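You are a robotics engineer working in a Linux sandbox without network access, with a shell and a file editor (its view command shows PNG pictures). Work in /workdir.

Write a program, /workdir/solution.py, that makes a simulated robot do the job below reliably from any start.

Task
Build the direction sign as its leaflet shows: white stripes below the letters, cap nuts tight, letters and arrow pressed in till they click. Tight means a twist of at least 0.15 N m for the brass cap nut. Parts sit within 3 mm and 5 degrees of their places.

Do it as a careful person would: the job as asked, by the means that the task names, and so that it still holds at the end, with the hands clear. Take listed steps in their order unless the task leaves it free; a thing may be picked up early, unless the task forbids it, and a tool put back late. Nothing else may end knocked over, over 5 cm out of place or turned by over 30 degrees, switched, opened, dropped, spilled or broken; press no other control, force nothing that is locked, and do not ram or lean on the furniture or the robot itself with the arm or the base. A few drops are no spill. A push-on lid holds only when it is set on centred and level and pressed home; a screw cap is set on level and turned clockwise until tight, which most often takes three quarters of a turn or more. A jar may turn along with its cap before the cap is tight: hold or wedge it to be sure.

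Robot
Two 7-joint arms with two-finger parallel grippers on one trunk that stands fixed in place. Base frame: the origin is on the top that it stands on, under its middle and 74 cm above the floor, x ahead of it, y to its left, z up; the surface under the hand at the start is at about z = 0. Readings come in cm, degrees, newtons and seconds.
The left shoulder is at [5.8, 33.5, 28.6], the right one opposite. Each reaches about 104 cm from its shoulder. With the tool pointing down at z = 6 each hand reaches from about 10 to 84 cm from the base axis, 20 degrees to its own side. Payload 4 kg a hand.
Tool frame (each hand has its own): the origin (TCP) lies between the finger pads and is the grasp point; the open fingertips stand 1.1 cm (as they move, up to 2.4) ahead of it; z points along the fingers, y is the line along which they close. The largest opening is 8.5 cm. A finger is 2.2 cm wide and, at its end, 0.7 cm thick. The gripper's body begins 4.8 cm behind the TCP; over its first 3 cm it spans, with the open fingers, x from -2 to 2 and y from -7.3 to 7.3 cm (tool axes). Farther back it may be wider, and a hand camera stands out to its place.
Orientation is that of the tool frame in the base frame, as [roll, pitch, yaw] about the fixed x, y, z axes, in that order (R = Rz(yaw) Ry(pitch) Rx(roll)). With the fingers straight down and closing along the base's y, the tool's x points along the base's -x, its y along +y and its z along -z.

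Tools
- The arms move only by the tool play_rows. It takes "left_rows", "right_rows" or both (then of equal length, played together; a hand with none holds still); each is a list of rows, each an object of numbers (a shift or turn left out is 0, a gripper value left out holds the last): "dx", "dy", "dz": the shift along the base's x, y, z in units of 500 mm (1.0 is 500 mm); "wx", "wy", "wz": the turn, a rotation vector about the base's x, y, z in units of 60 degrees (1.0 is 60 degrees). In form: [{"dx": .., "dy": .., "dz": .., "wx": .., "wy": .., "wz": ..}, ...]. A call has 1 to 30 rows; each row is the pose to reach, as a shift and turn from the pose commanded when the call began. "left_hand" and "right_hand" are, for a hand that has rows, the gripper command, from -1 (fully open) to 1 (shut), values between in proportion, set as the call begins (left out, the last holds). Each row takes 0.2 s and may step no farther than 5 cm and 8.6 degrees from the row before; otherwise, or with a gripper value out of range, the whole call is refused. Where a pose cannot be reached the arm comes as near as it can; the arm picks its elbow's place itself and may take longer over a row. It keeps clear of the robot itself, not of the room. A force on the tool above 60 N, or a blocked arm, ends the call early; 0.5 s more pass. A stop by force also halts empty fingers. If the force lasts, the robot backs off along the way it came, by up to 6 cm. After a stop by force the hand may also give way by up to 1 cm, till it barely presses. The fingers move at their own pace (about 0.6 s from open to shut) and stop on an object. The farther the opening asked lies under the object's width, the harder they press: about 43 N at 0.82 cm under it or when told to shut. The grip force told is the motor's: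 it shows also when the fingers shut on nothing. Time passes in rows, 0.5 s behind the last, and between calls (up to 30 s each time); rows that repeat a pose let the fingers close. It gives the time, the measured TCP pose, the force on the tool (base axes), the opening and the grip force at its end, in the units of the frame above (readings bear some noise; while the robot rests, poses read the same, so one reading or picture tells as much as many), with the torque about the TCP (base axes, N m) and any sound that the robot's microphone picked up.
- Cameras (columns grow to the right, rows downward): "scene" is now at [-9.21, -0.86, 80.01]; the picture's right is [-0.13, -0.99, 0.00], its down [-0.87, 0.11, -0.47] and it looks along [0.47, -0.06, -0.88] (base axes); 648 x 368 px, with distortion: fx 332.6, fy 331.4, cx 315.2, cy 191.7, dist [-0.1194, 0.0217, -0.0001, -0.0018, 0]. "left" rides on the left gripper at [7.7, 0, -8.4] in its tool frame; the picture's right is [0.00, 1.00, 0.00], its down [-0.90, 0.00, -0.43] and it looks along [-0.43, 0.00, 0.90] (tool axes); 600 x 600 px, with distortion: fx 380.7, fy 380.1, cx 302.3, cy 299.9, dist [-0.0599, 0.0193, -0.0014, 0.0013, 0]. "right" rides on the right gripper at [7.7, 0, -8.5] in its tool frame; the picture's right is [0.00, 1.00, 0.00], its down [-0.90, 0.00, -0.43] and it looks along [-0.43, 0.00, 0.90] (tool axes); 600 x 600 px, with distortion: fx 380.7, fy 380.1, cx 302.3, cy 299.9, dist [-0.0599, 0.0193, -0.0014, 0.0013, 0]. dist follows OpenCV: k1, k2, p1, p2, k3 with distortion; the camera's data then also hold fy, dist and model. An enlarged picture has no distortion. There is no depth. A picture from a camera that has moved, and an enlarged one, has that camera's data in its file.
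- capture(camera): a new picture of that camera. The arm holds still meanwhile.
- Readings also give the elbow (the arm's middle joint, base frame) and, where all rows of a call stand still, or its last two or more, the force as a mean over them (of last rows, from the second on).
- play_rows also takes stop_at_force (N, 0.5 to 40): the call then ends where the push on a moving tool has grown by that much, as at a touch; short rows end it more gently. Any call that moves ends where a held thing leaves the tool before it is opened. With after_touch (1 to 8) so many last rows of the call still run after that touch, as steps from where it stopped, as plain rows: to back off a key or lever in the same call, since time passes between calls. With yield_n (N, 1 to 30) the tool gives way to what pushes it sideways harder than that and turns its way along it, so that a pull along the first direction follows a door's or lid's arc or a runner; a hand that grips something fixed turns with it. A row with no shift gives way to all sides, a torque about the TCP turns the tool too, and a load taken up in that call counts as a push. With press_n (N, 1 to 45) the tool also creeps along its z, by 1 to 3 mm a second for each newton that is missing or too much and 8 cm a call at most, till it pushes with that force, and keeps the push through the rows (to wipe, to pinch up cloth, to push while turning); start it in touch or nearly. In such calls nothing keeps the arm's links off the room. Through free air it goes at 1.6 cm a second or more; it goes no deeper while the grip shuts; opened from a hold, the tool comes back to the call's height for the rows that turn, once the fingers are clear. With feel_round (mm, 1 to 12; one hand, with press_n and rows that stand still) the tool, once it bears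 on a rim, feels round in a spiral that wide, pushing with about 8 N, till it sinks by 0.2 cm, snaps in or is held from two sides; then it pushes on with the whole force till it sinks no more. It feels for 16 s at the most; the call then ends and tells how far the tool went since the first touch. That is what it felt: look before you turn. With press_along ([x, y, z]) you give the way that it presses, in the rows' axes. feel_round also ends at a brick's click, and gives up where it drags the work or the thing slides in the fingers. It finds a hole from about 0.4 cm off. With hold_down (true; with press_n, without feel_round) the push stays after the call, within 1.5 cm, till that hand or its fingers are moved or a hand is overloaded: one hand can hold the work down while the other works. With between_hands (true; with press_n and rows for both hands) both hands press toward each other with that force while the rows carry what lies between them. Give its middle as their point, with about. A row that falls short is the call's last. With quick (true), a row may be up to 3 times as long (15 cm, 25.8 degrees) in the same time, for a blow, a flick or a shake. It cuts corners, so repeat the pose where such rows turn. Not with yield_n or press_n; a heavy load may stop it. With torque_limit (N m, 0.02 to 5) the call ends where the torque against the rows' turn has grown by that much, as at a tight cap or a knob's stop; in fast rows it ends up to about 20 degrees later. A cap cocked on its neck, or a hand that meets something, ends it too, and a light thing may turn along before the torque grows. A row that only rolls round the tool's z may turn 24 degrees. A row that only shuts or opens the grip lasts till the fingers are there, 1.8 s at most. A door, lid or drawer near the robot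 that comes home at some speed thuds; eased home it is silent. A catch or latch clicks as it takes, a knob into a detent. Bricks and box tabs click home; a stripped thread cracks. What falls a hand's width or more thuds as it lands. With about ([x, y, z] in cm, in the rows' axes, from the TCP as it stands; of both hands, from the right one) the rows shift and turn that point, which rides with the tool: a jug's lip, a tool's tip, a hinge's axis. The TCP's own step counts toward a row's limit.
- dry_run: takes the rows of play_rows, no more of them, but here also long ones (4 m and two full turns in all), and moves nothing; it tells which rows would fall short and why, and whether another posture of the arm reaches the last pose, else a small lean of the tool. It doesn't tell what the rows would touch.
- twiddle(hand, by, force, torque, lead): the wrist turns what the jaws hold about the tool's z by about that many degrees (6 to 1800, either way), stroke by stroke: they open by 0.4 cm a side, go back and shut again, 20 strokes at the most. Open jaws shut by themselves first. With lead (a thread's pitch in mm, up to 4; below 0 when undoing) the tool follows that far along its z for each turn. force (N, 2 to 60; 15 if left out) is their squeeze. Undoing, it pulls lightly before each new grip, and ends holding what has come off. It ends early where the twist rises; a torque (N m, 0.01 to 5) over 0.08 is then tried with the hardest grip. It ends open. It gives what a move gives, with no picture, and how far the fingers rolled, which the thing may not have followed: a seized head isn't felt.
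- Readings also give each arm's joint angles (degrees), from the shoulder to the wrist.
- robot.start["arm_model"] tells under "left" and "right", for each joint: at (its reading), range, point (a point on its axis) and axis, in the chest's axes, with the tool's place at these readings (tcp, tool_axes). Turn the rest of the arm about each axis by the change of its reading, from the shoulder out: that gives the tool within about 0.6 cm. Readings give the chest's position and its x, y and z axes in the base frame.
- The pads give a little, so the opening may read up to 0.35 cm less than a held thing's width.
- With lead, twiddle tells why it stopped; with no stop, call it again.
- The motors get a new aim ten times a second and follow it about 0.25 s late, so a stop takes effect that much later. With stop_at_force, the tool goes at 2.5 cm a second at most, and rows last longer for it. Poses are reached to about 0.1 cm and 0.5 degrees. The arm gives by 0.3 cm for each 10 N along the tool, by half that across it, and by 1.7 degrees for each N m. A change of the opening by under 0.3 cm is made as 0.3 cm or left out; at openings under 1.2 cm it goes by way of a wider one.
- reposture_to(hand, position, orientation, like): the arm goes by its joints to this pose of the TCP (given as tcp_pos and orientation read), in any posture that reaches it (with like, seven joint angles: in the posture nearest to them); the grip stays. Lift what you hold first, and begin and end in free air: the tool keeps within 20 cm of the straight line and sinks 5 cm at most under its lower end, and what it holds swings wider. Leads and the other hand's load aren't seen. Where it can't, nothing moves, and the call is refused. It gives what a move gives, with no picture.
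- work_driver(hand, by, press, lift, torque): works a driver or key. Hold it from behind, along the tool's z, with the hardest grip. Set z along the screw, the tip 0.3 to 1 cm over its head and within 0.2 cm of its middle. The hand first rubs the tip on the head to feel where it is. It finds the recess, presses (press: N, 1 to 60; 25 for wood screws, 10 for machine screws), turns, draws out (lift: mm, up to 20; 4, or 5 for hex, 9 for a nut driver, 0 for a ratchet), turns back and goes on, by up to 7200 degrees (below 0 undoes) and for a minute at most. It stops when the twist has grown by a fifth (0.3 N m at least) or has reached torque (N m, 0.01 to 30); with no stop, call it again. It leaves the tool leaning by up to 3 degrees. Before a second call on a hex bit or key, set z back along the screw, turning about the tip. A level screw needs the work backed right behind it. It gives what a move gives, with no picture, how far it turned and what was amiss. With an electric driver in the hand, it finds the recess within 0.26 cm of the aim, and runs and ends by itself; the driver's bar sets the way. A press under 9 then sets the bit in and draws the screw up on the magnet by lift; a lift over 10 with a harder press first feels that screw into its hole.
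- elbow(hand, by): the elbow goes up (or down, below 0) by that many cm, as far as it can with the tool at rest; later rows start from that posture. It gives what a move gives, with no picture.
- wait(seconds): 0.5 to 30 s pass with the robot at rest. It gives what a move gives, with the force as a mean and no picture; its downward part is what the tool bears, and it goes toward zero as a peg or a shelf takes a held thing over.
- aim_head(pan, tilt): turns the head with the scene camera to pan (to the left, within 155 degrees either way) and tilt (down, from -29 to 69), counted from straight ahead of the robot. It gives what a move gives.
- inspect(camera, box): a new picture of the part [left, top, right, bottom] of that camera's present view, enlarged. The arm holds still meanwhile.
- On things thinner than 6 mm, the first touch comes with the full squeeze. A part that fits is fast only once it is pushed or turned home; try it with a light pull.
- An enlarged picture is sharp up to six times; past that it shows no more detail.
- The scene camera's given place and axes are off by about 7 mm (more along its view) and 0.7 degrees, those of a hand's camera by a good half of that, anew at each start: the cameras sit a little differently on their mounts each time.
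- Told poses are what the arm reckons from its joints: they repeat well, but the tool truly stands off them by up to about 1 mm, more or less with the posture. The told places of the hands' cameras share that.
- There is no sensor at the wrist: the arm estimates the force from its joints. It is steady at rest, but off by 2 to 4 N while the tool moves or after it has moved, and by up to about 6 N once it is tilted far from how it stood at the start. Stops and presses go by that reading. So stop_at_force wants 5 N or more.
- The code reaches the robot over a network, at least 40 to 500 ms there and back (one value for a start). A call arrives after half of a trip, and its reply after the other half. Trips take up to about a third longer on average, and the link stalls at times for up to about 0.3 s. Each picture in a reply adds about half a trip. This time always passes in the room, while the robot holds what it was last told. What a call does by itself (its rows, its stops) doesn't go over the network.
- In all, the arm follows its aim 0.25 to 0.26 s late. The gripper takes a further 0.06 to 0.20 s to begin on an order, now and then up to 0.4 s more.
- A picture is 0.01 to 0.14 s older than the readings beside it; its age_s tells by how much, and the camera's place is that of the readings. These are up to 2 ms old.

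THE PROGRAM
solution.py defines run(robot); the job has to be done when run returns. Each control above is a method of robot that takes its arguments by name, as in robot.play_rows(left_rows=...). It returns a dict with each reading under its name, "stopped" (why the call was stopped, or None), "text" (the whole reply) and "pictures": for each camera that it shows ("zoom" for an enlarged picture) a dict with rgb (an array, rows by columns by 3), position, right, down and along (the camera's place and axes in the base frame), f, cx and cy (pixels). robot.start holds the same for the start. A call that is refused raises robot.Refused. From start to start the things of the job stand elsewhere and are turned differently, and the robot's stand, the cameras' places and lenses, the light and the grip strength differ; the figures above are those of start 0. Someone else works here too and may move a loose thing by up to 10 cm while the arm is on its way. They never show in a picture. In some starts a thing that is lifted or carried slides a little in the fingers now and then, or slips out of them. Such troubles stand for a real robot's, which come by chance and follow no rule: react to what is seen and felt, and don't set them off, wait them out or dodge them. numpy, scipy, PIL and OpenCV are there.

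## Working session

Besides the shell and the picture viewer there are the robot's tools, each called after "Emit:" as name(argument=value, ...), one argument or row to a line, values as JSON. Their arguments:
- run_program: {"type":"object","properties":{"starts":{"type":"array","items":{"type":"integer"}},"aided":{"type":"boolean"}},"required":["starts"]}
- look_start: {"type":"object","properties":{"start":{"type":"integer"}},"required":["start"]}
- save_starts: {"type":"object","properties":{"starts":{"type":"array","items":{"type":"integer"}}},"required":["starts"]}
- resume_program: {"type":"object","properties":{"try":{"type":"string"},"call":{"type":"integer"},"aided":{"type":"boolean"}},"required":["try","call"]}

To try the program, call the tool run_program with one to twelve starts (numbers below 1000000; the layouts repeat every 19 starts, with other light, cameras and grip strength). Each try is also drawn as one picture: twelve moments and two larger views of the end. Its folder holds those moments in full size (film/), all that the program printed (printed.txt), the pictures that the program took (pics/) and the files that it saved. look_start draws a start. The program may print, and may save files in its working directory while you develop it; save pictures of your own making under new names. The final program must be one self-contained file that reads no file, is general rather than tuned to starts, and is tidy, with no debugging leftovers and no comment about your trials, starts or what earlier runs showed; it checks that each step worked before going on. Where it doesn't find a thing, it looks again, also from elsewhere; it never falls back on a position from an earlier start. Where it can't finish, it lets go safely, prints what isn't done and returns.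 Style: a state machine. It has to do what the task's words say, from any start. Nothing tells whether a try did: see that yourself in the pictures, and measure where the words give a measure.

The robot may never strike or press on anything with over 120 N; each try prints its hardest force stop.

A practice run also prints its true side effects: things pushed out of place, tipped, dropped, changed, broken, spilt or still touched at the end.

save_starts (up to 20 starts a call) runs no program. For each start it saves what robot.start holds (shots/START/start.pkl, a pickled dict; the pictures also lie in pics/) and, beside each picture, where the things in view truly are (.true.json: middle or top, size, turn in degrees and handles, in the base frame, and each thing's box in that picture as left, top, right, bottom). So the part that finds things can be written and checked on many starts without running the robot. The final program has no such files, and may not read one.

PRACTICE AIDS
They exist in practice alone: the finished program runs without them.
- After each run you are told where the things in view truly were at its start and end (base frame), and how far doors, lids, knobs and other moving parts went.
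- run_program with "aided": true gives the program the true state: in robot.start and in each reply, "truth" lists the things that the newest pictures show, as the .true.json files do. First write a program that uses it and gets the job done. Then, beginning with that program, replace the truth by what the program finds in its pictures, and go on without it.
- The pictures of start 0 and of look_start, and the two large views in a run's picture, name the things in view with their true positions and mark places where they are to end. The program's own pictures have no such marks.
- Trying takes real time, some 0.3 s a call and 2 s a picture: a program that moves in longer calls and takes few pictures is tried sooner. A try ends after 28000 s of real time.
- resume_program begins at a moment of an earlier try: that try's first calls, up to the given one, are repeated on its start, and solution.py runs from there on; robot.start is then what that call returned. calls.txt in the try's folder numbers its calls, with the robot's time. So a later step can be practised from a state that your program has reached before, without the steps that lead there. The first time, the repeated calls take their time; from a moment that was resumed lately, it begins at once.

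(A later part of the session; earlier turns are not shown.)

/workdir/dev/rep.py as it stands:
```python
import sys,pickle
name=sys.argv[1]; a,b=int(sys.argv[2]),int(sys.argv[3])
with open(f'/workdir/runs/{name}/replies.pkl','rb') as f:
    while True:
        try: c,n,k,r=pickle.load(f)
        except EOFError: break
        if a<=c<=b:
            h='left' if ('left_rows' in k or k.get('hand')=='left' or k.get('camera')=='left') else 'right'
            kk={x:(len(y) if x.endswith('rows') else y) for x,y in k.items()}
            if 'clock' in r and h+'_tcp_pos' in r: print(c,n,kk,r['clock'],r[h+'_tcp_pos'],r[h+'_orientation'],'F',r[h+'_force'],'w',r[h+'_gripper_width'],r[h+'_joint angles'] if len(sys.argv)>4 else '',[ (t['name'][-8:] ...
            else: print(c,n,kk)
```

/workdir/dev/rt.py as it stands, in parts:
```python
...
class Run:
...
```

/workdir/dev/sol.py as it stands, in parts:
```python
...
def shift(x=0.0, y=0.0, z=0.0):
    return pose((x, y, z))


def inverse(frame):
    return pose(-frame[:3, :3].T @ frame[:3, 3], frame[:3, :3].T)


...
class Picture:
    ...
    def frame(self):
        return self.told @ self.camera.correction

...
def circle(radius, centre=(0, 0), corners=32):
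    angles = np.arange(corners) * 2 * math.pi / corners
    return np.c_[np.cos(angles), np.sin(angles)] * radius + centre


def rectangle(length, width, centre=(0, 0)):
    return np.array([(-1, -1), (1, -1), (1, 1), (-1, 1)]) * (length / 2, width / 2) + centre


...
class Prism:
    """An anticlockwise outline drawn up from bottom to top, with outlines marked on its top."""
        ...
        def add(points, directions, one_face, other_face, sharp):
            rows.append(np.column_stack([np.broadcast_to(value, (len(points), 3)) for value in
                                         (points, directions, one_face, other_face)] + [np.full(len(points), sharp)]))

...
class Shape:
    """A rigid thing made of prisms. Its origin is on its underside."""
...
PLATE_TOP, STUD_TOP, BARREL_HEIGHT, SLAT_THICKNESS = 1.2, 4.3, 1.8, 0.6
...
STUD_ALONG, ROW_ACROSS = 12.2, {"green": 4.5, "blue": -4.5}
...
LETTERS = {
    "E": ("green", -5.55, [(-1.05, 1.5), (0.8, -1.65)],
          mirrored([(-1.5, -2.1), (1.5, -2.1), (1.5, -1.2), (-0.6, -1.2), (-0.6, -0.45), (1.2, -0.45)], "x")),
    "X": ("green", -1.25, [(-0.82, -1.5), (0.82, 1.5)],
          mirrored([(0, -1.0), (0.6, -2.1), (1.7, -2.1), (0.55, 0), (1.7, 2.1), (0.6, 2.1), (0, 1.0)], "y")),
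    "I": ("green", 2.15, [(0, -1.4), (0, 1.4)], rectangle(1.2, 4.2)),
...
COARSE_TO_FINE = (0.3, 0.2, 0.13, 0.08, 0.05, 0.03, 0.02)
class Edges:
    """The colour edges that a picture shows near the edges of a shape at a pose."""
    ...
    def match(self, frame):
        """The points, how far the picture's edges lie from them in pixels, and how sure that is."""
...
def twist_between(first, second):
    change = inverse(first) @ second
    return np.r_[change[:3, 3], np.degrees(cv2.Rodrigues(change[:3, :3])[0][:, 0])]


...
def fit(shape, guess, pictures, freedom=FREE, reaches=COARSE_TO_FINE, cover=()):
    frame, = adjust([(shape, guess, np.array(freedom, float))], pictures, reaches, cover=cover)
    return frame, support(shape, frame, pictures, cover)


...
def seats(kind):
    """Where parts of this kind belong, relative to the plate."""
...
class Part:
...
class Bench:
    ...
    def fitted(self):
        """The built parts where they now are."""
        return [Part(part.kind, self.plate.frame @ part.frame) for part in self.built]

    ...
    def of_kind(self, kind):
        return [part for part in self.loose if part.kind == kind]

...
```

```bash
cd /workdir && for s in 0 3 7 9; do echo "== $s"; W=200 dev/L 019_start$s 0 9999 "inserted|felt|TROUBLE|seated (I|E|X|T|W|C|arrow)|pressed" | grep -v -E "barrel|nut" | cut -c1-170 | head -48; done
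```

```text
== 0
[84 149s] felt 0.108 [ 1.2 -0.5 1.7] [ 0.147 0.238 0.003 0.095 0.156 -0.099]
[118 200s] felt 0.133 [-1.5 1.2 1. ] [ 0.018 0.24 -0.001 0.187 0.704 0.095]
[209 349s] inserted green height 0.599 True [-0.1 0.9 -0.5] [ 0.026 0.017 0. -0.14 -0.014 0.077]
[232 386s] inserted blue height 1.336 True [0.3 0. 1.7] [-0.092 0.002 -0. 0.248 -0.009 0.105]
[242 396s] inserted blue height 1.323 True [ 1.2 1.6 -1.5] [-0.056 -0.02 -0. -0.035 -0.05 -0.074]
[243 401s] felt 0.033 [-1.3 1. 3. ] [ 0.077 0.118 0.001 0.168 0.452 -0.371]
[542 1072s] TROUBLE the fingers missed the I [50.6 35.4 2.7] 0.0
[552 1094s] TROUBLE the fingers missed the I [50.7 37.5 3. ] 0.0
[591 1172s] inserted I height 0.409 False [-0.4 -2.6 0.9] [ 0.051 -0.043 -0.052 0.005 0.213 0.251]
[594 1175s] seated I [-0.043 -0.014 0.122 0.341 -0.179 0.136] 0.93 [33.082 -8.991 0.034] -90.83
[597 1184s] pressed [-0.005 0.006 -0.07 ] [-8.8 -4. 46.5] 1
[600 1186s] seated I [-0.012 -0. -0.045 0.455 -1.049 -0.048] 0.99 [33.096 -8.946 0.032] -91.02
[621 1220s] inserted E height 0.17 False [-1.4 -3.7 0.2] [-0.113 0.007 0.025 0.017 0.007 -0.01 ]
[624 1222s] seated E [-0.007 0.022 0.12 0.097 0.067 -0.186] 0.98 [33.165 -9.028 -0.03 ] -90.5
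[627 1230s] pressed [-0.018 -0.039 0.031] [-8.3 10.4 44.2] 1
[631 1234s] seated E [-0.004 -0.004 -0.009 0.081 0.203 -0.025] 0.98 [33.198 -9.049 -0.029] -90.48
[651 1275s] inserted X height 0.705 False [-1.9 1.2 9.7] [ 0.023 -0.069 0. 0.048 -0.233 0.206]
[661 1286s] inserted X height 0.702 True [ 1.3 -1.5 1.3] [ 0.042 -0.054 0. 0.173 0.003 0.12 ]
[662 1290s] felt 0.052 [ 0.5 -1.3 0.6] [-0.157 0.029 -0. -0.625 0.403 -0.48 ]
[666 1294s] seated X [-0.028 0.038 0.09 0.27 0.099 0.216] 0.97 [33.155 -9.018 -0.062] -90.47
[669 1302s] pressed [ 0.015 -0.037 0.042] [-11.6 11.8 46.4] 1
[673 1306s] seated X [-0.004 0.006 -0.031 0.376 -0.463 -0.082] 0.97 [33.148 -9.017 -0.063] -90.47
[695 1343s] inserted T height 0.705 True [-0.6 -1.5 0.6] [ 0.038 0.001 0. 0.079 -0.152 0.01 ]
[706 1355s] inserted T height 0.714 False [-3.4 1. 8.9] [ 0.05 0.002 0.001 -0.33 -0.218 0.03 ]
[707 1361s] felt 0.074 [ 0.8 -1.3 3. ] [-0.209 0.125 -0.004 1.293 1.064 -0.99 ]
[711 1365s] seated T [-0.02 0.025 0.045 0.161 -0.597 0.352] 0.96 [33.145 -9.037 -0.049] -90.44
[714 1372s] pressed [0.004 0.013 0.006] [-10.4 14. 44.1] 1
[718 1376s] seated T [-0.015 0.005 -0.064 0.535 -0.742 -0.114] 0.95 [33.131 -9.048 -0.057] -90.44
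[741 1408s] inserted W height 0.174 False [0. 0.4 1.5] [-0.015 0.062 -0. -0.122 0.05 0.181]
[744 1411s] seated W [ 0.047 0.015 0.066 -0.216 0.409 -0.097] 0.97 [33.171 -8.98 -0.031] -90.29
[747 1419s] pressed [-0.053 -0.023 0.038] [-7.3 8.8 44.6] 1
[750 1422s] seated W [ 0.039 -0.008 -0.057 -0.19 0.382 -0.003] 0.97 [33.175 -9.011 -0.025] -90.3
[770 1460s] inserted C height 0.762 True [0.7 1.6 2.3] [ 0. -0.006 0. 0.015 -0.086 -0.163]
[780 1471s] inserted C height 0.765 True [1.3 0.9 1.8] [ 0.024 0.043 -0. -0.161 -0.119 -0.104]
[781 1475s] felt 0.135 [1.4 1.5 0.6] [ 0.174 0.072 -0. 0.24 -0.314 0.499]
[785 1479s] seated C [-0.026 -0.033 0.107 -0.152 0.09 -0.353] 0.96 [33.1 -9.033 0.016] -90.93
[788 1487s] pressed [ 0.044 -0.017 -0.028] [-5.8 -5.9 45. ] 1
[791 1490s] seated C [-0.002 -0.007 -0.018 0.01 -0.283 -0.227] 0.94 [33.114 -9.049 0.02 ] -90.96
[811 1522s] inserted arrow height 0.698 True [ 0.3 -1.3 2.4] [ 0.036 -0.056 0.001 0.038 0.279 -0.122]
[825 1537s] inserted arrow height 0.727 True [-1.8 0.1 1.3] [ 0.115 -0.081 0. -0.086 0.35 -0.037]
[826 1542s] felt 0.047 [ 0.4 -1. 1.1] [ 0.327 0.107 -0.005 -0.486 0.953 0.156]
[830 1546s] seated arrow [ 0.057 -0.018 -0.172 0.196 10.56 0.008] 0.86 [33.164 -9.056 -0.053] -90.41
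[835 1553s] seated arrow [ 0.041 -0.036 1.336 -2.15 3.374 -0.461] 0.69 [33.148 -9.081 -0.034] -90.35
[837 1555s] TROUBLE the arrow is not in its seat [28.9 -7.8 17.8] 1.95
[857 1594s] inserted arrow height 0.723 False [-0.5 4.1 7.9] [ 0.061 -0.055 0. 0.035 0.344 0.002]
[871 1609s] inserted arrow height 0.727 True [-0.3 -0.5 0.4] [ 0.064 -0.034 -0. 0.036 0.253 0.03 ]
[872 1618s] felt 0.047 [ 0.5 -0.9 1.7] [ 0.355 0.144 -0.005 0.035 0.65 -0.175]
[876 1622s] seated arrow [ 0.078 -0.002 -0.43 0.768 5.629 0.281] 0.84 [33.153 -9.057 -0.037] -90.45
== 3
[95 184s] TROUBLE the sign does not look as it should [23.8 32.9 58.3] 1.82
[128 247s] TROUBLE the sign does not look as it should [23.8 32.9 58.2] 1.79
[162 320s] TROUBLE the sign does not look as it should [ 23.8 -32.9 58.3] 1.89
[298 548s] inserted green height 0.688 True [ 1.9 -0.1 0.4] [ 0.037 -0.039 0. 0.298 -0.459 -0.116]
[309 561s] TROUBLE the green is not in its seat [38.4 -2.9 36. ] 6.66
[315 579s] TROUBLE the green is not where it was [38.4 -3.1 7.3] 6.56
[326 594s] TROUBLE the green is not in its seat [37.6 -2.5 35.3] 6.56
[334 614s] TROUBLE the green is not where it was [38.6 -3.2 7. ] 6.56
[342 630s] TROUBLE the green is not where it was [37.5 -2.7 8.8] 6.66
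[349 645s] TROUBLE the green is not where it was [38.7 -3.1 7.1] 6.56
[370 681s] inserted green height 0.015 False [ 1.3 -0.7 -1.1] [ 0.018 -0.035 -0. -0.029 -0.001 0.085]
[393 716s] inserted blue height 1.184 True [ 1.5 -0.5 -0.2] [-0.057 -0.076 -0. -0.105 0.218 0.396]
[406 732s] inserted blue height 1.158 True [ 0.8 -0.9 -0.4] [ 0.054 -0.005 -0. -0.058 0.273 0.134]
[407 737s] felt -0.152 [ 1.3 -0.2 0.1] [-0.185 -0.077 0.001 -0.057 0.571 0.536]
[738 1520s] inserted I height 0.78 True [-0.7 1.7 -1.4] [-0.01 0.056 0.009 0.128 0.179 -0.162]
[748 1532s] inserted I height 0.785 True [-0.2 1.4 -0.8] [-0.019 -0.087 0.021 -0.114 -0.273 -0.137]
[749 1536s] felt 0.105 [-1.1 2. 0.2] [-0.108 -0.087 0.115 0.112 -1.074 -0.19 ]
[753 1540s] seated I [-0.033 0.035 0.122 0.089 -0.129 0.08 ] 0.91 [33.054 -2.545 -0.1 ] -90.33
[756 1549s] pressed [-0.002 0.034 -0.032] [-8.1 -9.1 45.2] 1
[760 1553s] seated I [-0.013 0.019 -0.041 0.133 -0.979 0.305] 0.98 [33.076 -2.534 -0.101] -89.87
[779 1595s] inserted E height 0.189 False [0.7 0.3 2.7] [ 0.05 0.006 -0.001 0.107 0.275 -0.103]
[782 1598s] seated E [-0.027 0.029 0.139 -0.412 -0.267 0.035] 0.99 [33.322 -2.682 -0.04 ] -89.88
[785 1606s] pressed [-0.088 -0.02 0.02 ] [-8.4 -9.1 44. ] 1
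[789 1610s] seated E [-0.053 0.001 0.042 -0.121 -0.183 -0.034] 0.99 [33.33 -2.699 -0.033] -89.86
[808 1638s] inserted X height 0.187 False [ 1.1 -0.8 -1.5] [ 0.037 -0.006 -0.001 0.036 0.082 -0.252]
[811 1641s] seated X [-0.006 0.024 0.125 -0.149 0.081 0.485] 0.96 [33.266 -2.666 -0.035] -89.84
[814 1649s] pressed [-0.017 0.034 0.011] [-8.3 -9.3 44.3] 1
[818 1653s] seated X [-0.021 0.003 0.032 0.04 0.614 0.31 ] 0.97 [33.245 -2.656 -0.025] -89.83
[841 1695s] inserted T height 0.888 True [ 1.1 0.2 -2.2] [ 0.126 -0.076 0.035 -0.117 0.131 -0.543]
[855 1714s] inserted T height 0.227 False [ 0.8 -0.7 1.1] [ 0.045 0.016 -0.003 0.099 -0.178 -0.097]
[858 1716s] seated T [-0.002 -0. 0.057 -0.281 0.695 -0.738] 0.99 [33.168 -2.624 -0.02 ] -89.71
[861 1724s] pressed [-0.042 0.004 -0.111] [-7.4 -6.1 44.5] 1
[864 1727s] seated T [-0.012 0.006 -0.05 0.317 0.934 -0.537] 0.98 [33.179 -2.64 -0.019] -89.69
[893 1791s] inserted W height 0.193 False [-1.4 -2.4 1.7] [ 0.08 0.001 -0.016 0.314 0.145 0.174]
[896 1794s] seated W [ 0.039 0.017 0.098 -0.267 0.142 0.057] 0.97 [33.256 -2.395 -0.216] -90.03
[899 1803s] pressed [-0.043 0.005 0.277] [-7.8 8.9 45.2] 1
[902 1806s] seated W [ 0.096 0.015 -0.001 -0.493 0.368 0.153] 0.96 [33.264 -2.42 -0.218] -90.06
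[925 1852s] inserted C height 0.137 False [ 1.5 0.4 -2.5] [-0.034 -0.015 0. 0.378 -0.226 -0.079]
[928 1855s] seated C [-0.018 0.03 0.116 0.046 0.454 0.148] 0.97 [33.308 -2.692 -0.059] -89.69
[931 1863s] pressed [-0.014 0.005 -0.034] [-4.6 -7.4 44.7] 1
[934 1866s] seated C [-0.006 0.002 0.016 0.298 0.589 0.406] 0.98 [33.275 -2.579 -0.063] -89.74
[959 1913s] inserted arrow height 0.886 True [-2. 1.3 -0.2] [ 0.032 0.049 -0.001 -0.121 -0.428 0.114]
[973 1930s] inserted arrow height 0.891 True [-1.1 1.7 2.6] [-0.076 0.021 0.005 0.141 0.304 0.035]
[974 1938s] felt 0.211 [0.1 0.7 0.6] [-0.425 0.065 0.025 -0.082 -0.091 -0.369]
[978 1942s] seated arrow [ 0.053 -0.021 0.671 1.112 2.447 0.093] 0.73 [33.248 -2.452 -0.207] -90.05
[982 1948s] seated arrow [0.091 0.002 3.895 0.512 9.137 0.262] 0.36 [33.227 -2.393 -0.312] -90.22
[986 1956s] TROUBLE the arrow is not in its seat [28.6 -8.5 30. ] 2.08
[1011 2009s] inserted arrow height 0.902 True [-0.2 0.3 0.4] [-0.065 0.024 0.004 -0.243 -0.327 0.047]
== 7
[168 295s] inserted green height 0.016 False [ 0.9 -1.4 1.1] [-0.031 -0.017 -0. -0.056 -0.096 -0.078]
[195 326s] inserted blue height 1.31 True [ 0.3 -1.9 0.1] [ 0.086 -0.042 0.001 0.13 0.001 0.401]
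[205 334s] inserted blue height 1.364 True [ 1. -1.1 0.4] [-0.071 -0.038 -0. 0.197 0.049 -0.288]
[206 339s] felt 0.034 [-0.2 -0.9 4.6] [ 0.179 0.013 0.001 -0.104 0.45 -0.089]
[211 342s] TROUBLE reposture_to was refused: it found no way there; nothing moved [23.9 32.8 58.2] 2.69
[282 500s] TROUBLE reposture_to was refused: it found no way there; nothing moved [ 23.9 -32.9 58.2] 6.65
[567 1098s] inserted I height 0.395 False [3.7 1.6 1.7] [-0.062 0.006 0.056 0.323 -0.263 -0.094]
[570 1100s] seated I [-0.036 0.006 0.122 0.372 0.356 0.089] 0.81 [ 33.048 -12.505 -0.035] -89.34
[573 1108s] pressed [ 0.076 -0.029 -0.031] [-7.2 -4.4 44.7] 1
[576 1110s] seated I [-0.004 0.018 -0.03 0.29 -1.001 0.277] 0.99 [ 33.039 -12.388 -0.032] -89.15
[602 1152s] inserted E height 0.132 False [ 0.4 -1.3 -1.5] [-0.055 0.028 0.012 -0.13 -0.036 0.139]
[605 1155s] seated E [-0.027 0.023 0.119 0.21 -0.57 -0.091] 0.98 [ 33.146 -12.355 0.019] -89.31
[608 1161s] pressed [ 0.013 -0.082 -0.019] [-10.5 7.7 45.1] 1
[612 1164s] seated E [-0.02 -0.005 -0.013 0.32 -0.126 0.018] 0.99 [ 33.165 -12.323 0.021] -89.3
[634 1200s] inserted X height 0.191 False [ 0.8 -4.1 -0.2] [-0.093 0.009 0.001 -0.144 -0.303 -0.024]
[637 1203s] seated X [ 0.011 -0.002 0.098 0.101 -0.438 0.232] 0.97 [ 33.157 -12.337 0.05 ] -89.25
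[640 1210s] pressed [-0.006 0.025 -0.042] [-10.4 12.4 44.6] 1
[644 1213s] seated X [ 0.004 -0. -0.015 0.122 0.043 0.121] 0.98 [ 33.167 -12.344 0.047] -89.24
[667 1240s] inserted T height 0.127 False [-0.2 1.2 -0.5] [-0.071 0.045 -0.001 0.158 -0.144 -0.255]
[670 1243s] seated T [-0.039 -0.004 0.028 -0.106 -0.288 -0.136] 0.95 [ 33.136 -12.365 0.059] -89.28
[673 1250s] pressed [-0.017 -0.054 -0.114] [-9.9 15. 45.8] 1
[677 1253s] seated T [-0.036 -0.005 -0.071 -0.096 -0.824 -0.091] 0.97 [ 33.124 -12.343 0.05 ] -89.28
[702 1296s] inserted W height 0.161 False [ 2. -4. 2.3] [-0.071 0.009 0.001 -0.233 -0.01 -0.052]
[705 1298s] seated W [ 0.103 -0.037 0.143 -0.047 -0.042 0.044] 0.95 [ 33.131 -12.446 0.012] -89.2
[708 1306s] pressed [0.075 0.013 0.017] [-4.5 -9.3 43.4] 1
[711 1308s] seated W [ 0.077 -0.006 0.061 -0.023 0.421 0.036] 0.93 [ 33.146 -12.464 0.022] -89.2
[730 1336s] inserted C height 0.166 False [-0.1 -3.3 2.6] [ 0.075 -0.022 -0.003 -0.039 0.134 0.13 ]
[733 1339s] seated C [ 0.004 -0.019 0.121 -0.548 0.381 0.031] 0.92 [ 33.078 -12.539 0.023] -89.25
[736 1346s] pressed [-0.045 -0.002 -0.002] [-6.4 -6. 42.5] 1
[739 1349s] seated C [ 0.03 -0.004 0.005 -0.742 0.177 0.003] 0.89 [ 33.075 -12.561 0.028] -89.13
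[764 1389s] inserted arrow height 0.786 True [-0.1 -1.4 1.1] [ 0.073 -0.05 -0.015 -0.032 0.248 -0.084]
[775 1400s] inserted arrow height 0.728 True [ 0.1 -1.5 1. ] [ 0.017 -0.017 -0.004 0.035 -0.077 0.094]
[776 1408s] felt 0.028 [ 0.9 -0.2 3.7] [ 0.417 0.105 -0.094 0.228 0.618 -0.402]
[780 1411s] seated arrow [ 0.054 -0.017 -0.345 -0.179 3.249 0.062] 0.86 [ 33.136 -12.467 0.025] -89.43
[783 1418s] pressed [ 0.037 -0.048 -0.022] [-6.5 15.4 45.2] 1
[787 1421s] seated arrow [ 0.052 0.008 -0.615 -0.099 5.781 -0.156] 0.9 [ 33.115 -12.446 0.027] -89.35
[792 1427s] seated arrow [ 0.033 -0.027 1.258 -2.451 3.005 -0.378] 0.62 [ 33.101 -12.473 -0.004] -89.3
[794 1428s] TROUBLE the arrow is not in its seat [ 28.5 -11.5 17.1] 5.04
[796 1432s] TROUBLE there is no way to take the arrow to its place [ 28.5 -11.9 18. ] 5.04
[813 1464s] inserted arrow height 0.752 True [-0.7 -1.5 1.3] [-0.014 -0.018 0.001 0.044 0.118 -0.069]
[823 1473s] inserted arrow height 0.75 True [-2.2 -1.6 -0.2] [ 0.076 0.002 -0.001 0.23 -0.054 -0.055]
[824 1481s] felt 0.12 [ 0.4 -0.8 1.9] [ 0.436 0.084 -0.005 -0.17 0.948 0.017]
[828 1484s] seated arrow [ 0.051 0.006 -0.571 0.187 8.582 0.256] 0.81 [ 33.098 -12.414 0.022] -89.57
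[833 1489s] seated arrow [ 0.037 -0.043 1.313 -1.239 2.738 -0.098] 0.64 [ 33.054 -12.473 0.05 ] -89.48
[835 1490s] TROUBLE the arrow is not in its seat [ 28.6 -11.4 17.2] 1.99
[853 1517s] inserted arrow height 0.898 True [-1.7 0.9 0.9] [-0.056 0.064 -0.001 -0.058 -0.476 -0.216]
[863 1527s] inserted arrow height 0.824 False [-0.6 2.2 9.3] [-0.062 0.04 0.003 -0.134 -0.697 0.027]
[864 1535s] felt 0.134 [-0.7 -1.2 0.3] [-0.622 0.007 0.022 -0.152 -0.091 -0.466]
== 9
[102 160s] felt 0.196 [-1.1 0.1 1.7] [ 0.167 0.07 -0.001 0.118 -0.195 -0.194]
[167 237s] felt 0.133 [-0.9 -1.3 -0.5] [ 0.186 0.02 -0. 0.461 0.116 0.201]
[193 267s] inserted green height 0.012 False [-1.9 -0.3 -1.5] [ 0.022 -0.024 -0. -0.07 0.04 0.117]
[216 294s] inserted blue height 1.258 True [-3. -1.3 -1. ] [-0.028 0.057 -0. -0.014 -0.185 -0.163]
[227 302s] inserted blue height 1.419 True [-1.3 -3. -0.1] [-0.047 0.013 -0. 0.123 -0.082 0.012]
[228 306s] felt 0.119 [-2.5 -2.1 -0.9] [ 0.074 0.039 0. -0.176 -0.083 -0.089]
[568 985s] inserted I height 0.5 False [-2.5 -4.2 -0.5] [ 0.035 -0.036 0.035 -0.15 0.293 0.054]
[571 988s] seated I [ 0.035 -0.015 0.063 0.598 -0.591 -0.193] 0.99 [ 34.183 -13.357 0.112] -91.38
[574 995s] pressed [ 0.056 0.074 -0.177] [-11.7 -4.5 44.8] 1
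[577 998s] seated I [-0.028 0.001 -0.073 -0.607 -1.217 -0.06 ] 0.97 [ 34.133 -13.491 0.105] -91.39
[597 1026s] inserted E height 0.185 False [-2.4 -3.5 0.6] [ 0.021 -0.055 0.005 0.165 0.403 -0.037]
[600 1029s] seated E [-0.02 0.004 0.144 0.701 -0.016 -0.264] 0.95 [ 34.11 -13.452 0.132] -91.37
[603 1036s] pressed [-0.011 -0.033 -0.11 ] [ -9.9 -10.1 46.6] 1
[606 1038s] seated E [-0.007 0.004 -0.005 0.327 -0.264 -0.139] 0.95 [ 34.102 -13.531 0.129] -91.25
[626 1076s] inserted X height 0.142 False [-0.5 -1.2 0. ] [ 0.01 -0.035 0. 0.148 0.143 0.027]
[629 1078s] seated X [-0.021 -0.021 0.075 0.849 0.175 0.173] 0.95 [ 34.099 -13.497 0.127] -91.36
[632 1085s] pressed [ 0.035 0.027 -0.108] [-11.6 -9.2 43.2] 1
[635 1087s] seated X [-0.014 0.008 -0.047 0.698 -0.182 0.186] 0.95 [ 34.1 -13.486 0.12 ] -91.35
[656 1119s] inserted T height 0.605 False [-0.8 0.4 7.9] [-0.043 0.075 0.007 -0.099 -0.196 -0.236]
[666 1128s] inserted T height 0.607 False [-2.1 1.5 9.7] [-0.048 0.048 0.01 0.17 -0.052 0.174]
[667 1136s] felt 0.057 [-1.1 -1.1 2.8] [-0.098 0.041 0.017 -2.218 -0.459 -3.624]
[671 1139s] seated T [ 0.015 -0.003 0.07 0.349 -0.274 0.641] 0.96 [ 34.2 -13.42 0.067] -90.79
[674 1145s] pressed [ 0.051 -0.005 -0.122] [-9.6 14.8 45.4] 1
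[678 1149s] seated T [ 0.006 -0. -0.043 0.353 -0.086 0.236] 0.98 [ 34.183 -13.447 0.066] -90.79
[699 1184s] inserted W height 0.674 True [-0.6 -2.2 2.2] [-0.088 0.007 0.019 0.019 -0.251 -0.062]
[709 1193s] inserted W height 0.184 False [ 1.5 -1.7 -2.5] [ 0.01 -0.022 -0.002 -0.059 0.14 0.093]
[712 1196s] seated W [-0.005 -0.037 0.015 -0.051 0.588 -0.291] 0.98 [ 34.059 -13.564 0.125] -91.38
[715 1202s] pressed [ 0.062 0.064 -0.155] [-5.3 -8.3 45. ] 1
[718 1205s] seated W [ 0.015 -0.016 -0.101 0.006 0.504 -0.424] 0.97 [ 34.05 -13.583 0.129] -91.35
[742 1237s] inserted C height 0.74 True [ 0.3 -1.1 1.9] [-0.005 -0.027 -0. -0.087 -0.12 0.156]
[752 1245s] inserted C height 0.151 False [-0.7 -1.3 2.8] [0.051 0.042 0.001 0.032 0.131 0.147]
[755 1248s] seated C [-0.023 0.029 0.095 -0.295 0.295 0.088] 0.97 [ 34.118 -13.499 0.034] -90.72
[758 1255s] pressed [ 0.019 -0.032 -0.084] [-7.3 12.3 45.4] 1
[762 1258s] seated C [-0.001 -0.019 -0.045 -0.285 -0.095 0.034] 0.93 [ 34.137 -13.535 0.034] -90.64
[781 1280s] inserted arrow height 0.914 True [-0.3 -1.6 1.1] [-0.022 0.014 0.002 0.023 -0.496 0.063]
[791 1290s] inserted arrow height 0.741 True [-0.5 -0.7 1.3] [-0.031 0.025 0.003 0.101 -0.274 -0.342]
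[792 1296s] felt 1.071 [-0.4 -0.5 3.8] [-0.165 -0.253 0.015 0.128 0.028 -0.044]
[795 1298s] TROUBLE the arrow is not in the fingers as it should be [ 29.5 -17.3 15.8] 0.0
[800 1302s] seated arrow [-0.001 0.01 -0.152 -1.854 0.311 -0.081] 0.14 [ 34.104 -13.433 -0.013] -90.48
[802 1304s] TROUBLE the arrow is not in its seat [ 30.1 -21.8 18.5] 0.0
[822 1334s] inserted arrow height 0.701 True [-0.1 -1.1 1.4] [ 0.022 -0.02 0. 0.17 0.105 -0.044]
[832 1342s] inserted arrow height 0.706 False [-1.9 1.8 9.7] [ 0.065 -0.032 -0. -0.132 0.162 -0.119]
[833 1350s] felt 0.076 [ 0. -0.8 2.6] [ 0.547 0.119 -0.008 0.466 -0.14 -0.213]
[837 1353s] seated arrow [ 0.052 -0.017 -0.198 0.659 8.915 -0.042] 0.86 [ 34.088 -13.534 0.022] -90.69
[842 1358s] seated arrow [ 0.025 -0.039 1.299 -1.681 1.694 -0.218] 0.66 [ 34.089 -13.476 0.052] -90.67
[844 1360s] TROUBLE the arrow is not in its seat [ 29.1 -12. 17.3] 1.95
[863 1388s] inserted arrow height 0.859 True [-1.4 -0.8 2.5] [-0.04 0.031 0. -0.159 -0.057 -0.282]
[877 1402s] inserted arrow height 0.815 True [-1.8 -0.7 1.8] [-0.024 -0.014 0.004 0.208 -0.167 0.004]
```

```bash
cd /workdir && ls runs/019_start0 | grep -E "d08[0-4]" | tr '\n' ' '; dev/V 019_start0 803 808 830 835; cd dev && python3 rep.py 019_start0 826 836 arrow | cut -c1-300 | tail -8
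```

```text
d0803_hand.jpg d0804_plate.jpg d0807_hand.jpg d0808_plate.jpg d0808_seat.jpg d0814_hand.jpg d0815_plate.jpg d0818_hand.jpg d0819_plate.jpg d0819_seat.jpg d0830_seated.jpg d0833_plate.jpg d0835_seated.jpg d0842_refine.jpg d0848_hand.jpg d0849_plate.jpg 829 play_rows {'left_rows': 3} 1546.3 [28.47, -13.46, 10.34] [-179.5, -0.4, -90.6] F [0.2, -0.6, -0.7] w 1.95 [60.2, 39.9, -6.6, 89.2, 5.9, 50.6, 21.6] []
830 inspect {'camera': 'left', 'box': [160, 156, 434, 430]}
831 play_rows {'left_rows': 5} 1548.9 [33.3, -1.56, 24.06] [-179.9, -20.4, -90.6] F [-1.1, -3.3, 1.0] w 1.95 [25.2, 14.2, -19.1, 108.1, -14.3, 45.2, 56.3] []
832 play_rows {'left_rows': 2} 1550.1 [33.3, -1.55, 24.05] [-179.9, -20.3, -90.5] F [-0.1, -2.8, 0.8] w 1.95 [25.3, 14.2, -19.1, 108.0, -14.2, 45.3, 56.1] []
833 capture {'camera': 'left'}
834 play_rows {'left_rows': 5} 1552.6 [28.77, -8.21, 13.08] [-179.8, -19.7, -90.6] F [-1.2, -0.9, -1.0] w 1.95 [40.5, 27.1, -17.3, 114.3, -8.7, 23.7, 43.1] []
835 inspect {'camera': 'left', 'box': [183, 103, 419, 339]}
836 play_rows {'left_rows': 3} 1554.7 [28.83, -7.75, 17.79] [-179.8, -19.8, -90.6] F [-0.5, -2.1, 1.6] w 1.95 [40.3, 21.5, -16.3, 111.4, -10.2, 32.0, 43.7] []
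```

View /workdir/view/a.png

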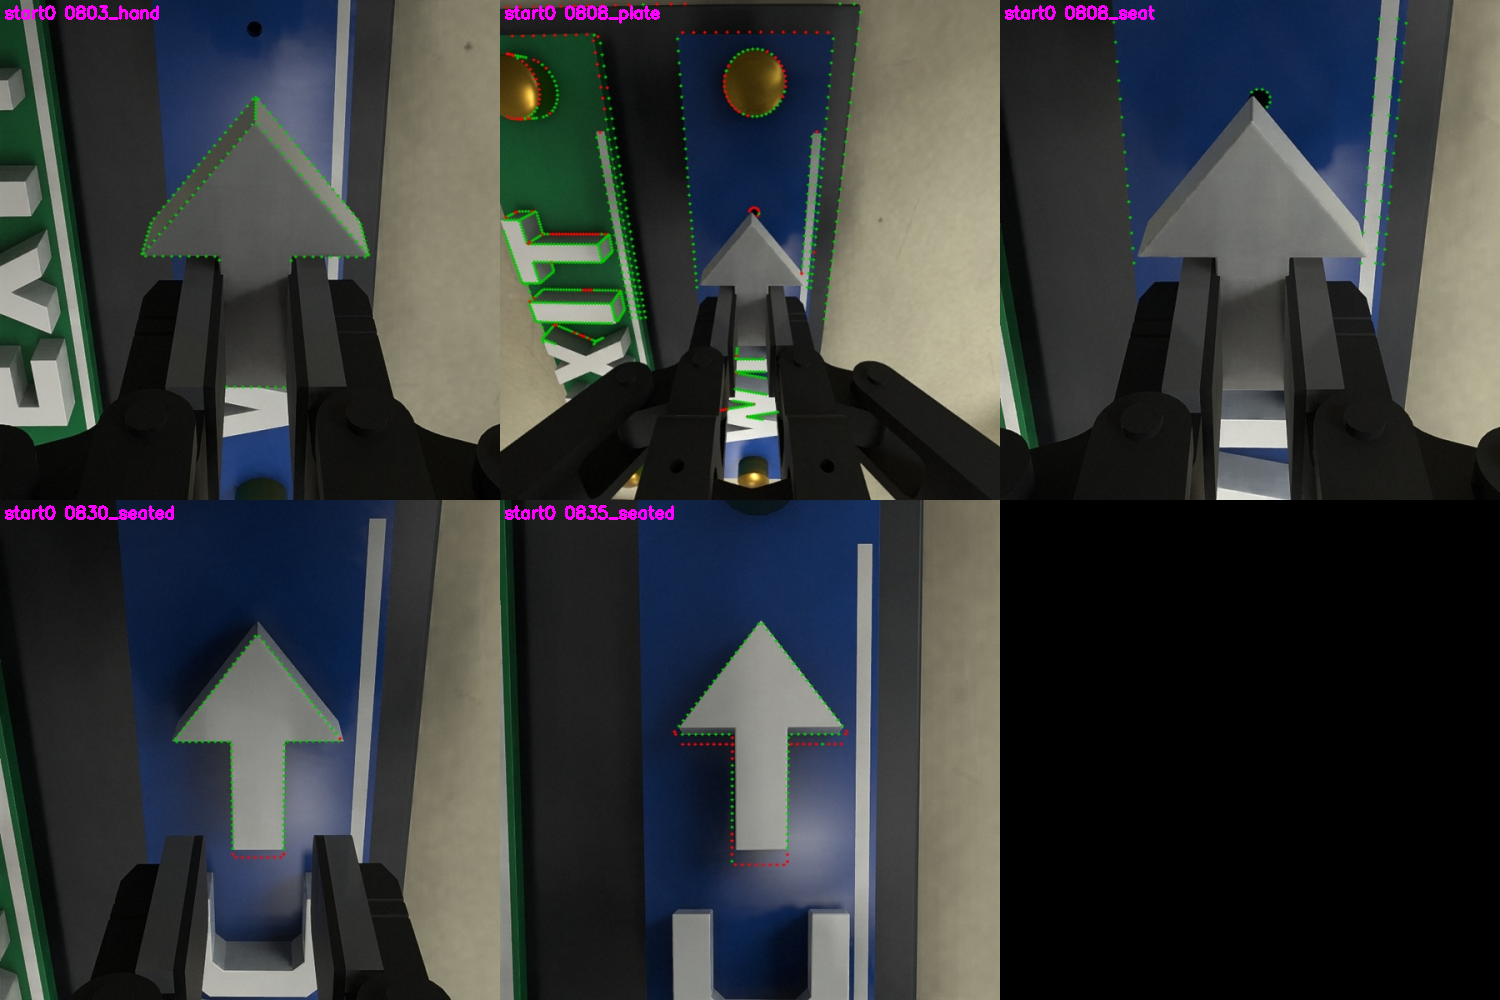

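```bash
cd /workdir/dev && cat > q6.py <<'E'
from rt import *
import re,collections
sol.DEBUG_LEVEL=0
res=collections.defaultdict(list); holes=collections.defaultdict(list)
for s in (0,3,7,9):
    R=Run(f'019_start{s}'); log=open(R.dir+'/log.txt').read()
    calls=[int(m.group(1)) for m in re.finditer(r'\[(\d+) \d+s\] (seated (I|E|X|T|W|C|arrow|nut)|plate) ',log)]
    seen=0
    for c in sorted(set(calls)):
        if c not in R.files: continue
        job=R.job(c+1 if c+1 in R.states else c); b=job.bench
        if sum(p.kind in ROW_ACROSS for p in b.built)<2: continue
        if any(p.kind=='C' for p in b.built):
            seen+=1
            if seen>14: break
        pic=R.pic(job,c)
        if job.held is not None: continue
        built=b.fitted()
        if job.part and job.part.kind=='arrow' and job.placed or (job.part and job.part.kind=='arrow' and job.state=='check'): built.append(Part('arrow',b.plate.frame@seats('arrow')[0]@shift(.4)))
        for col in ROW_ACROSS:
            sl=next(p for p in built if p.kind==col)
            cover=[(p.shape,p.frame) for p in built if p is not sl]
            # joint fit: slat level
            F,sh=fit(sl.shape,sl.frame,[pic],(0.2,0.2,0.1,0.1,0.1,0.5),COARSE_TO_FINE[2:],cover)
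            e=Edges(pic,sl.shape,F,0.03,cover); sure=e.match(F)[2]
            if sh<0.6 or sure[~e.lengthwise].sum()<15: continue
            for p in built:
                if p.kind in LETTERS and LETTERS[p.kind][0]==col:
                    g=F@shift(LETTERS[p.kind][1]+.4*(p.kind=='arrow'),0,SLAT_THICKNESS+.12*(p.kind=='arrow'))
                    if Edges(pic,p.shape,g,0.03).local.shape[0]<120: continue
                    G,sh2=fit(p.shape,g,[pic],(0.3,0.3,0.01,0.1,0.1,1),COARSE_TO_FINE[2:])
                    if sh2>0.8: res[p.kind].append(twist_between(g,G)[[0,1,5]])
for k,v in res.items(): v=np.array(v); print(k,len(v),np.median(v,0),v.std(0))
E
time python3 q6.py
```

```text
E 7 [ 0.019 -0.004 -0.021] [0.056 0.003 0.069]
W 4 [ 0.093 -0.001 -0.03 ] [0.021 0.003 0.217]
I 4 [ 0.038 -0.002  0.457] [0.01  0.001 0.1  ]
X 2 [ 0.043 -0.002  0.216] [0.011 0.001 0.11 ]
T 1 [-0.104 -0.002  0.48 ] [0. 0. 0.]
real	0m15.272s
user	0m14.375s
sys	0m0.639s
```

```bash
cd /workdir/dev && cat > q6.py <<'E'
from rt import *
import collections
res=collections.defaultdict(set)
for s in (0,3,7,9):
    R=Run(f'019_start{s}')
    for c,(n,k,r) in R.replies.items():
        T={t['name']:t for t in r.get('truth',[])}
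        if s==0 and c>790 and len(T)>10 and not res.get('shown'): print(list(T.values())[:20]); res['shown']={1}
        for nm,t in T.items():
            if 'centre' not in t or not 3.7<t['centre'][2]<4.0: continue
            for sn,sl in T.items():
                if 'slat' in sn and sl['centre'][2]>3 and 'turn' in str(sl.keys()):
                    key=[x for x in sl if 'turn' in x][0]
                    a=math.radians(sl[key]); d=np.subtract(t['centre'],sl['centre'])
                    x,y=d[0]*math.cos(a)+d[1]*math.sin(a),-d[0]*math.sin(a)+d[1]*math.cos(a)
                    if abs(y)<1 : res[nm].add((s,tuple(t['centre']),tuple(sl['centre']),round(abs(x),3),round(y,3)))
res.pop('shown',0)
for k,v in res.items(): a=np.array([x[3:] for x in v]); print(k,len(a),a.mean(0),a.std(0))
E
python3 q6.py | cut -c1-1800
```

```text
(no output)
```

```bash
cd /workdir/dev && python3 - <<'E'
from rt import *
R=Run('019_start0')
for c in (830,833,835):
    print(c,R.replies[c][2].keys(), R.replies[c][2].get('truth'))
E
```

```text
830 dict_keys(['stopped', 'text', '2.15 times; it has an f, cx and cy of its own', 'truth', 'pictures']) [{'name': 'dark sign backplate', 'centre': [33.1, -9.0, 2.2], 'size': [31.0, 18.0, 4.3], 'yaw': -90.0, 'tilt': 0, 'foot_top_z': [0.0, 4.3]}, {'name': 'green sign slat', 'centre': [37.6, -9.1, 3.3], 'size': [28.0, 5.8, 0.6], 'yaw': -91.0, 'tilt': 0, 'foot_top_z': [3.0, 3.6]}, {'name': 'blue sign slat', 'centre': [28.6, -8.9, 3.3], 'size': [28.0, 5.8, 0.6], 'yaw': -90.0, 'tilt': 0, 'foot_top_z': [3.0, 3.6]}, {'name': 'standoff barrel', 'centre': [28.5, -21.2, 2.1], 'size': [1.9, 1.8, 1.8], 'yaw': -173.0, 'tilt': 0, 'foot_top_z': [1.2, 3.0]}, {'name': 'standoff barrel', 'centre': [28.6, 3.2, 2.1], 'size': [1.9, 1.8, 1.8], 'yaw': -81.0, 'tilt': 0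, 'foot_top_z': [1.2, 3.0]}, {'name': 'standoff barrel', 'centre': [37.6, 3.1, 2.1], 'size': [1.9, 1.8, 1.8], 'yaw': 25.0, 'tilt': 0, 'foot_top_z': [1.2, 3.0]}, {'name': 'standoff barrel', 'centre': [37.6, -21.3, 2.1], 'size': [1.9, 1.8, 1.8], 'yaw': 109.0, 'tilt': 0, 'foot_top_z': [1.2, 3.0]}, {'name': 'brass cap nut', 'centre': [37.5, -21.2, 4.3], 'size': [2.2, 2.2, 1.4], 'yaw': -171.0, 'tilt': 0, 'foot_top_z': [3.6, 4.9]}, {'name': 'brass cap nut', 'centre': [37.7, 3.2, 4.3], 'size': [2.2, 2.2, 1.4], 'yaw': 83.0, 'tilt': 0, 'foot_top_z': [3.6, 4.9]}, {'name': 'brass cap nut', 'centre': [28.7, 3.2, 4.3], 'size': [2.2, 2.2, 1.4], 'yaw': -25.0, 'tilt': 0, 'foot_top_z': [3.6, 4.9]}, {'name': 'brass cap nut', 'centre': [28.5, -21.2, 4.3], 'size': [2.2, 2.2, 1.4], 'yaw': -170.0, 'tilt': 0, 'foot_top_z': [3.6, 4.9]}, {'name': 'white letter e', 'centre': [37.7, -3.5, 3.8], 'size': [3.0, 4.2, 2.0], 'yaw': -91.0, 'tilt': 0, 'foot_top_z': [2.8, 4.8]}, {'name': 'white letter x', 'centre': [37.6, -7.8, 3.8], 'size': [3.4, 4.2, 2.0], 'yaw': -91.0, 'tilt': 0, 'foot_top_z': [2.8, 4.8]}, {'name': 'white letter i', 'centre': [37.6, -11.2, 3.8], 'size': [1.2, 4.2, 2.0], 'yaw': -91.0, 'tilt': 0, 'foot_top_z': [2.8, 4.8]}, {'name': 'white letter t', 'centre': [37.5, -14.5, 3.8], 'size': [3.2, 4.2, 2.0], 'yaw': -91.0, 'tilt': 0, 'foot_top_z': [2.8, 4.8]}, {'name': 'white letter w', 'centre': [28.6, -3.7, 3.8], 'size': [5.2, 4.2, 2.0], 'yaw': -90.0, 'tilt': 0, 'foot_top_z': [2.8, 4.8]}]
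833 dict_keys(['stopped', 'text', 'taken', 'truth', 'pictures']) [{'name': 'dark sign backplate', 'centre': [33.1, -9.0, 2.2], 'size': [31.0, 18.0, 4.3], 'yaw': -90.0, 'tilt': 0, 'foot_top_z': [0.0, 4.3]}, {'name': 'green sign slat', 'centre': [37.6, -9.1, 3.3], 'size': [28.0, 5.8, 0.6], 'yaw': -91.0, 'tilt': 0, 'foot_top_z': [3.0, 3.6]}, {'name': 'blue sign slat', 'centre': [28.6, -8.9, 3.3], 'size': [28.0, 5.8, 0.6], 'yaw': -90.0, 'tilt': 0, 'foot_top_z': [3.0, 3.6]}, {'name': 'standoff barrel', 'centre': [28.5, -21.2, 2.1], 'size': [1.9, 1.8, 1.8], 'yaw': -173.0, 'tilt': 0, 'foot_top_z': [1.2, 3.0]}, {'name': 'standoff barrel', 'centre': [28.6, 3.2, 2.1], 'size': [1.9, 1.8, 1.8], 'yaw': -81.0, 'tilt': 0, 'foot_top_z': [1.2, 3.0]}, {'name': 'standoff barrel', 'centre': [37.6, 3.1, 2.1], 'size': [1.9, 1.8, 1.8], 'yaw': 25.0, 'tilt': 0, 'foot_top_z': [1.2, 3.0]}, {'name': 'standoff barrel', 'centre': [37.6, -21.3, 2.1], 'size': [1.9, 1.8, 1.8], 'yaw': 109.0, 'tilt': 0, 'foot_top_z': [1.2, 3.0]}, {'name': 'brass cap nut', 'centre': [37.5, -21.2, 4.3], 'size': [2.2, 2.2, 1.4], 'yaw': -171.0, 'tilt': 0, 'foot_top_z': [3.6, 4.9]}, {'name': 'brass cap nut', 'centre': [37.7, 3.2, 4.3], 'size': [2.2, 2.2, 1.4], 'yaw': 83.0, 'tilt': 0, 'foot_top_z': [3.6, 4.9]}, {'name': 'brass cap nut', 'centre': [28.7, 3.2, 4.3], 'size': [2.2, 2.2, 1.4], 'yaw': -25.0, 'tilt': 0, 'foot_top_z': [3.6, 4.9]}, {'name': 'brass cap nut', 'centre': [28.5, -21.2, 4.3], 'size': [2.2, 2.2, 1.4], 'yaw': -170.0, 'tilt': 0, 'foot_top_z': [3.6, 4.9]}, {'name': 'white letter e', 'centre': [37.7, -3.5, 3.8], 'size': [3.0, 4.2, 2.0], 'yaw': -91.0, 'tilt': 0, 'foot_top_z': [2.8, 4.8]}, {'name': 'white letter x', 'centre': [37.6, -7.8, 3.8], 'size': [3.4, 4.2, 2.0], 'yaw': -91.0, 'tilt': 0, 'foot_top_z': [2.8, 4.8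]}, {'name': 'white letter i', 'centre': [37.6, -11.2, 3.8], 'size': [1.2, 4.2, 2.0], 'yaw': -91.0, 'tilt': 0, 'foot_top_z': [2.8, 4.8]}, {'name': 'white letter t', 'centre': [37.5, -14.5, 3.8], 'size': [3.2, 4.2, 2.0], 'yaw': -91.0, 'tilt': 0, 'foot_top_z': [2.8, 4.8]}, {'name': 'white letter w', 'centre': [28.6, -3.7, 3.8], 'size': [5.2, 4.2, 2.0], 'yaw': -90.0, 'tilt': 0, 'foot_top_z': [2.8, 4.8]}]
835 dict_keys(['stopped', 'text', '2.50 times; it has an f, cx and cy of its own', 'truth', 'pictures']) [{'name': 'dark sign backplate', 'centre': [33.1, -9.0, 2.2], 'size': [31.0, 18.0, 4.3], 'yaw': -90.0, 'tilt': 0, 'foot_top_z': [0.0, 4.3]}, {'name': 'green sign slat', 'centre': [37.6, -9.1, 3.3], 'size': [28.0, 5.8, 0.6], 'yaw': -91.0, 'tilt': 0, 'foot_top_z': [3.0, 3.6]}, {'name': 'blue sign slat', 'centre': [28.6, -8.9, 3.3], 'size': [28.0, 5.8, 0.6], 'yaw': -90.0, 'tilt': 0, 'foot_top_z': [3.0, 3.6]}, {'name': 'standoff barrel', 'centre': [28.5, -21.2, 2.1], 'size': [1.9, 1.8, 1.8], 'yaw': -173.0, 'tilt': 0, 'foot_top_z': [1.2, 3.0]}, {'name': 'standoff barrel', 'centre': [28.6, 3.2, 2.1], 'size': [1.9, 1.8, 1.8], 'yaw': -81.0, 'tilt': 0, 'foot_top_z': [1.2, 3.0]}, {'name': 'standoff barrel', 'centre': [37.6, 3.1, 2.1], 'size': [1.9, 1.8, 1.8], 'yaw': 25.0, 'tilt': 0, 'foot_top_z': [1.2, 3.0]}, {'name': 'standoff barrel', 'centre': [37.6, -21.3, 2.1], 'size': [1.9, 1.8, 1.8], 'yaw': 109.0, 'tilt': 0, 'foot_top_z': [1.2, 3.0]}, {'name': 'brass cap nut', 'centre': [37.5, -21.2, 4.3], 'size': [2.2, 2.2, 1.4], 'yaw': -171.0, 'tilt': 0, 'foot_top_z': [3.6, 4.9]}, {'name': 'brass cap nut', 'centre': [37.7, 3.2, 4.3], 'size': [2.2, 2.2, 1.4], 'yaw': 83.0, 'tilt': 0, 'foot_top_z': [3.6, 4.9]}, {'name': 'brass cap nut', 'centre': [28.7, 3.2, 4.3], 'size': [2.2, 2.2, 1.4], 'yaw':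 -25.0, 'tilt': 0, 'foot_top_z': [3.6, 4.9]}, {'name': 'brass cap nut', 'centre': [28.5, -21.2, 4.3], 'size': [2.2, 2.2, 1.4], 'yaw': -170.0, 'tilt': 0, 'foot_top_z': [3.6, 4.9]}, {'name': 'white letter e', 'centre': [37.7, -3.5, 3.8], 'size': [3.0, 4.2, 2.0], 'yaw': -91.0, 'tilt': 0, 'foot_top_z': [2.8, 4.8]}, {'name': 'white letter x', 'centre': [37.6, -7.8, 3.8], 'size': [3.4, 4.2, 2.0], 'yaw': -91.0, 'tilt': 0, 'foot_top_z': [2.8, 4.8]}, {'name': 'white letter i', 'centre': [37.6, -11.2, 3.8], 'size': [1.2, 4.2, 2.0], 'yaw': -91.0, 'tilt': 0, 'foot_top_z': [2.8, 4.8]}, {'name': 'white letter t', 'centre': [37.5, -14.5, 3.8], 'size': [3.2, 4.2, 2.0], 'yaw': -91.0, 'tilt': 0, 'foot_top_z': [2.8, 4.8]}, {'name': 'white letter w', 'centre': [28.6, -3.7, 3.8], 'size': [5.2, 4.2, 2.0], 'yaw': -90.0, 'tilt': 0, 'foot_top_z': [2.8, 4.8]}]
```

```bash
cd /workdir/dev && cat > q6.py <<'E'
from rt import *
import collections
res=collections.defaultdict(set)
for s in (0,3,7,9):
    R=Run(f'019_start{s}')
    for c,(n,k,r) in R.replies.items():
        T={t['name']:t for t in r.get('truth',[])}
        for nm,t in T.items():
            if not 3.7<t['centre'][2]<4.0 or t['tilt']>3: continue
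            for sn,sl in T.items():
                if 'slat' in sn and sl['centre'][2]>3:
                    a=math.radians(sl['yaw']); d=np.subtract(t['centre'],sl['centre'])
                    x,y=d[0]*math.cos(a)+d[1]*math.sin(a),-d[0]*math.sin(a)+d[1]*math.cos(a)
                    if abs(y)<1 : res[nm].add((s,tuple(t['centre']),tuple(sl['centre']),round(x,3),round(y,3)))
for k,v in res.items(): a=np.array([x[3:] for x in v]); print(k,len(a),a.mean(0),a.std(0))
E
python3 q6.py | cut -c1-200
```

```text
green sign slat 1 [0. 0.] [0. 0.]
white letter i 12 [2.1   0.019] [0.    0.044]
white letter e 12 [-5.601  0.01 ] [0.001 0.049]
white letter x 14 [-1.307 -0.005] [0.026 0.051]
white letter t 17 [5.395 0.013] [0.023 0.063]
white letter w 12 [-5.192  0.005] [0.028 0.071]
white letter c 2 [0.099 0.052] [0.001 0.05 ]
brass cap nut 1 [-19.404   0.061] [0. 0.]
```

```bash
cd /workdir/dev && cat > q7.py <<'E'
from rt import *
import collections
sol.DEBUG_LEVEL=0
res=collections.defaultdict(list)
for s in range(10):
    R=Run(f'019_start{s}'); job=R.job(R.states[1]); b=job.bench
    calls=[c for c,(n,k,r) in R.replies.items() if n=='capture' and k['camera']=='right' and c<R.states[1]]
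    pics=[R.pic(job,c) for c in calls]
    for col in ROW_ACROSS:
        sl=b.of_kind(col)[0]
        base=Shape(Prism(rectangle(28,5.8),0,.6,.2,[circle(0.35,(a,0),16) for a in (-12.2,12.2)]))
        F,sh=fit(base,sl.frame,pics,(1,1,.1,.2,.2,2))
        hs=[(n,i,(pl+x,y)) for n,(c,pl,pins,_) in LETTERS.items() if c==col for i,(x,y) in enumerate(pins)]+[('stud'+col,i,(a,0)) for i,a in enumerate((-12.2,12.2))]
        for n,i,xy in hs:
            h=Shape(Prism(circle(0.35 if 'stud' in n else .235,corners=24),.59,.6,.05,ends=(False,True)))
            G,s2=fit(h,F@shift(*xy),pics,(.3,.3,.001,.01,.01,.01),(0.13,.08,.05,.04))
            if s2>.5: res[n,i].append((inverse(F)@G)[:2,3])
for k,v in res.items(): v=np.array(v); print(k,len(v),np.median(v,0),v.std(0))
E
time python3 q7.py
```

```text
('E', 0) 7 [-6.663  1.507] [0.026 0.033]
('E', 1) 5 [-4.814 -1.639] [0.016 0.014]
('X', 0) 6 [-2.127 -1.49 ] [0.02  0.012]
('X', 1) 6 [-0.488  1.51 ] [0.019 0.006]
('I', 0) 6 [ 2.094 -1.388] [0.02  0.014]
('I', 1) 4 [2.084 1.412] [0.01  0.004]
('T', 0) 3 [4.385 1.665] [0.013 0.003]
('T', 1) 6 [ 5.392 -1.488] [0.016 0.014]
('studgreen', 0) 7 [-12.214   0.016] [0.02  0.056]
('studgreen', 1) 6 [12.205  0.019] [0.02  0.008]
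('W', 0) 7 [-7.165  1.499] [0.019 0.018]
('W', 1) 7 [-4.108 -1.388] [0.021 0.037]
('C', 0) 5 [-1.047 -0.588] [0.027 0.035]
('C', 1) 5 [1.01  1.641] [0.023 0.02 ]
('arrow', 0) 7 [3.906 0.005] [0.013 0.026]
('arrow', 1) 6 [7.005 0.004] [0.013 0.02 ]
('studblue', 0) 4 [-12.218   0.006] [0.016 0.006]
('studblue', 1) 6 [12.214 -0.002] [0.02  0.023]
real	0m11.907s
user	0m11.819s
sys	0m0.128s
```

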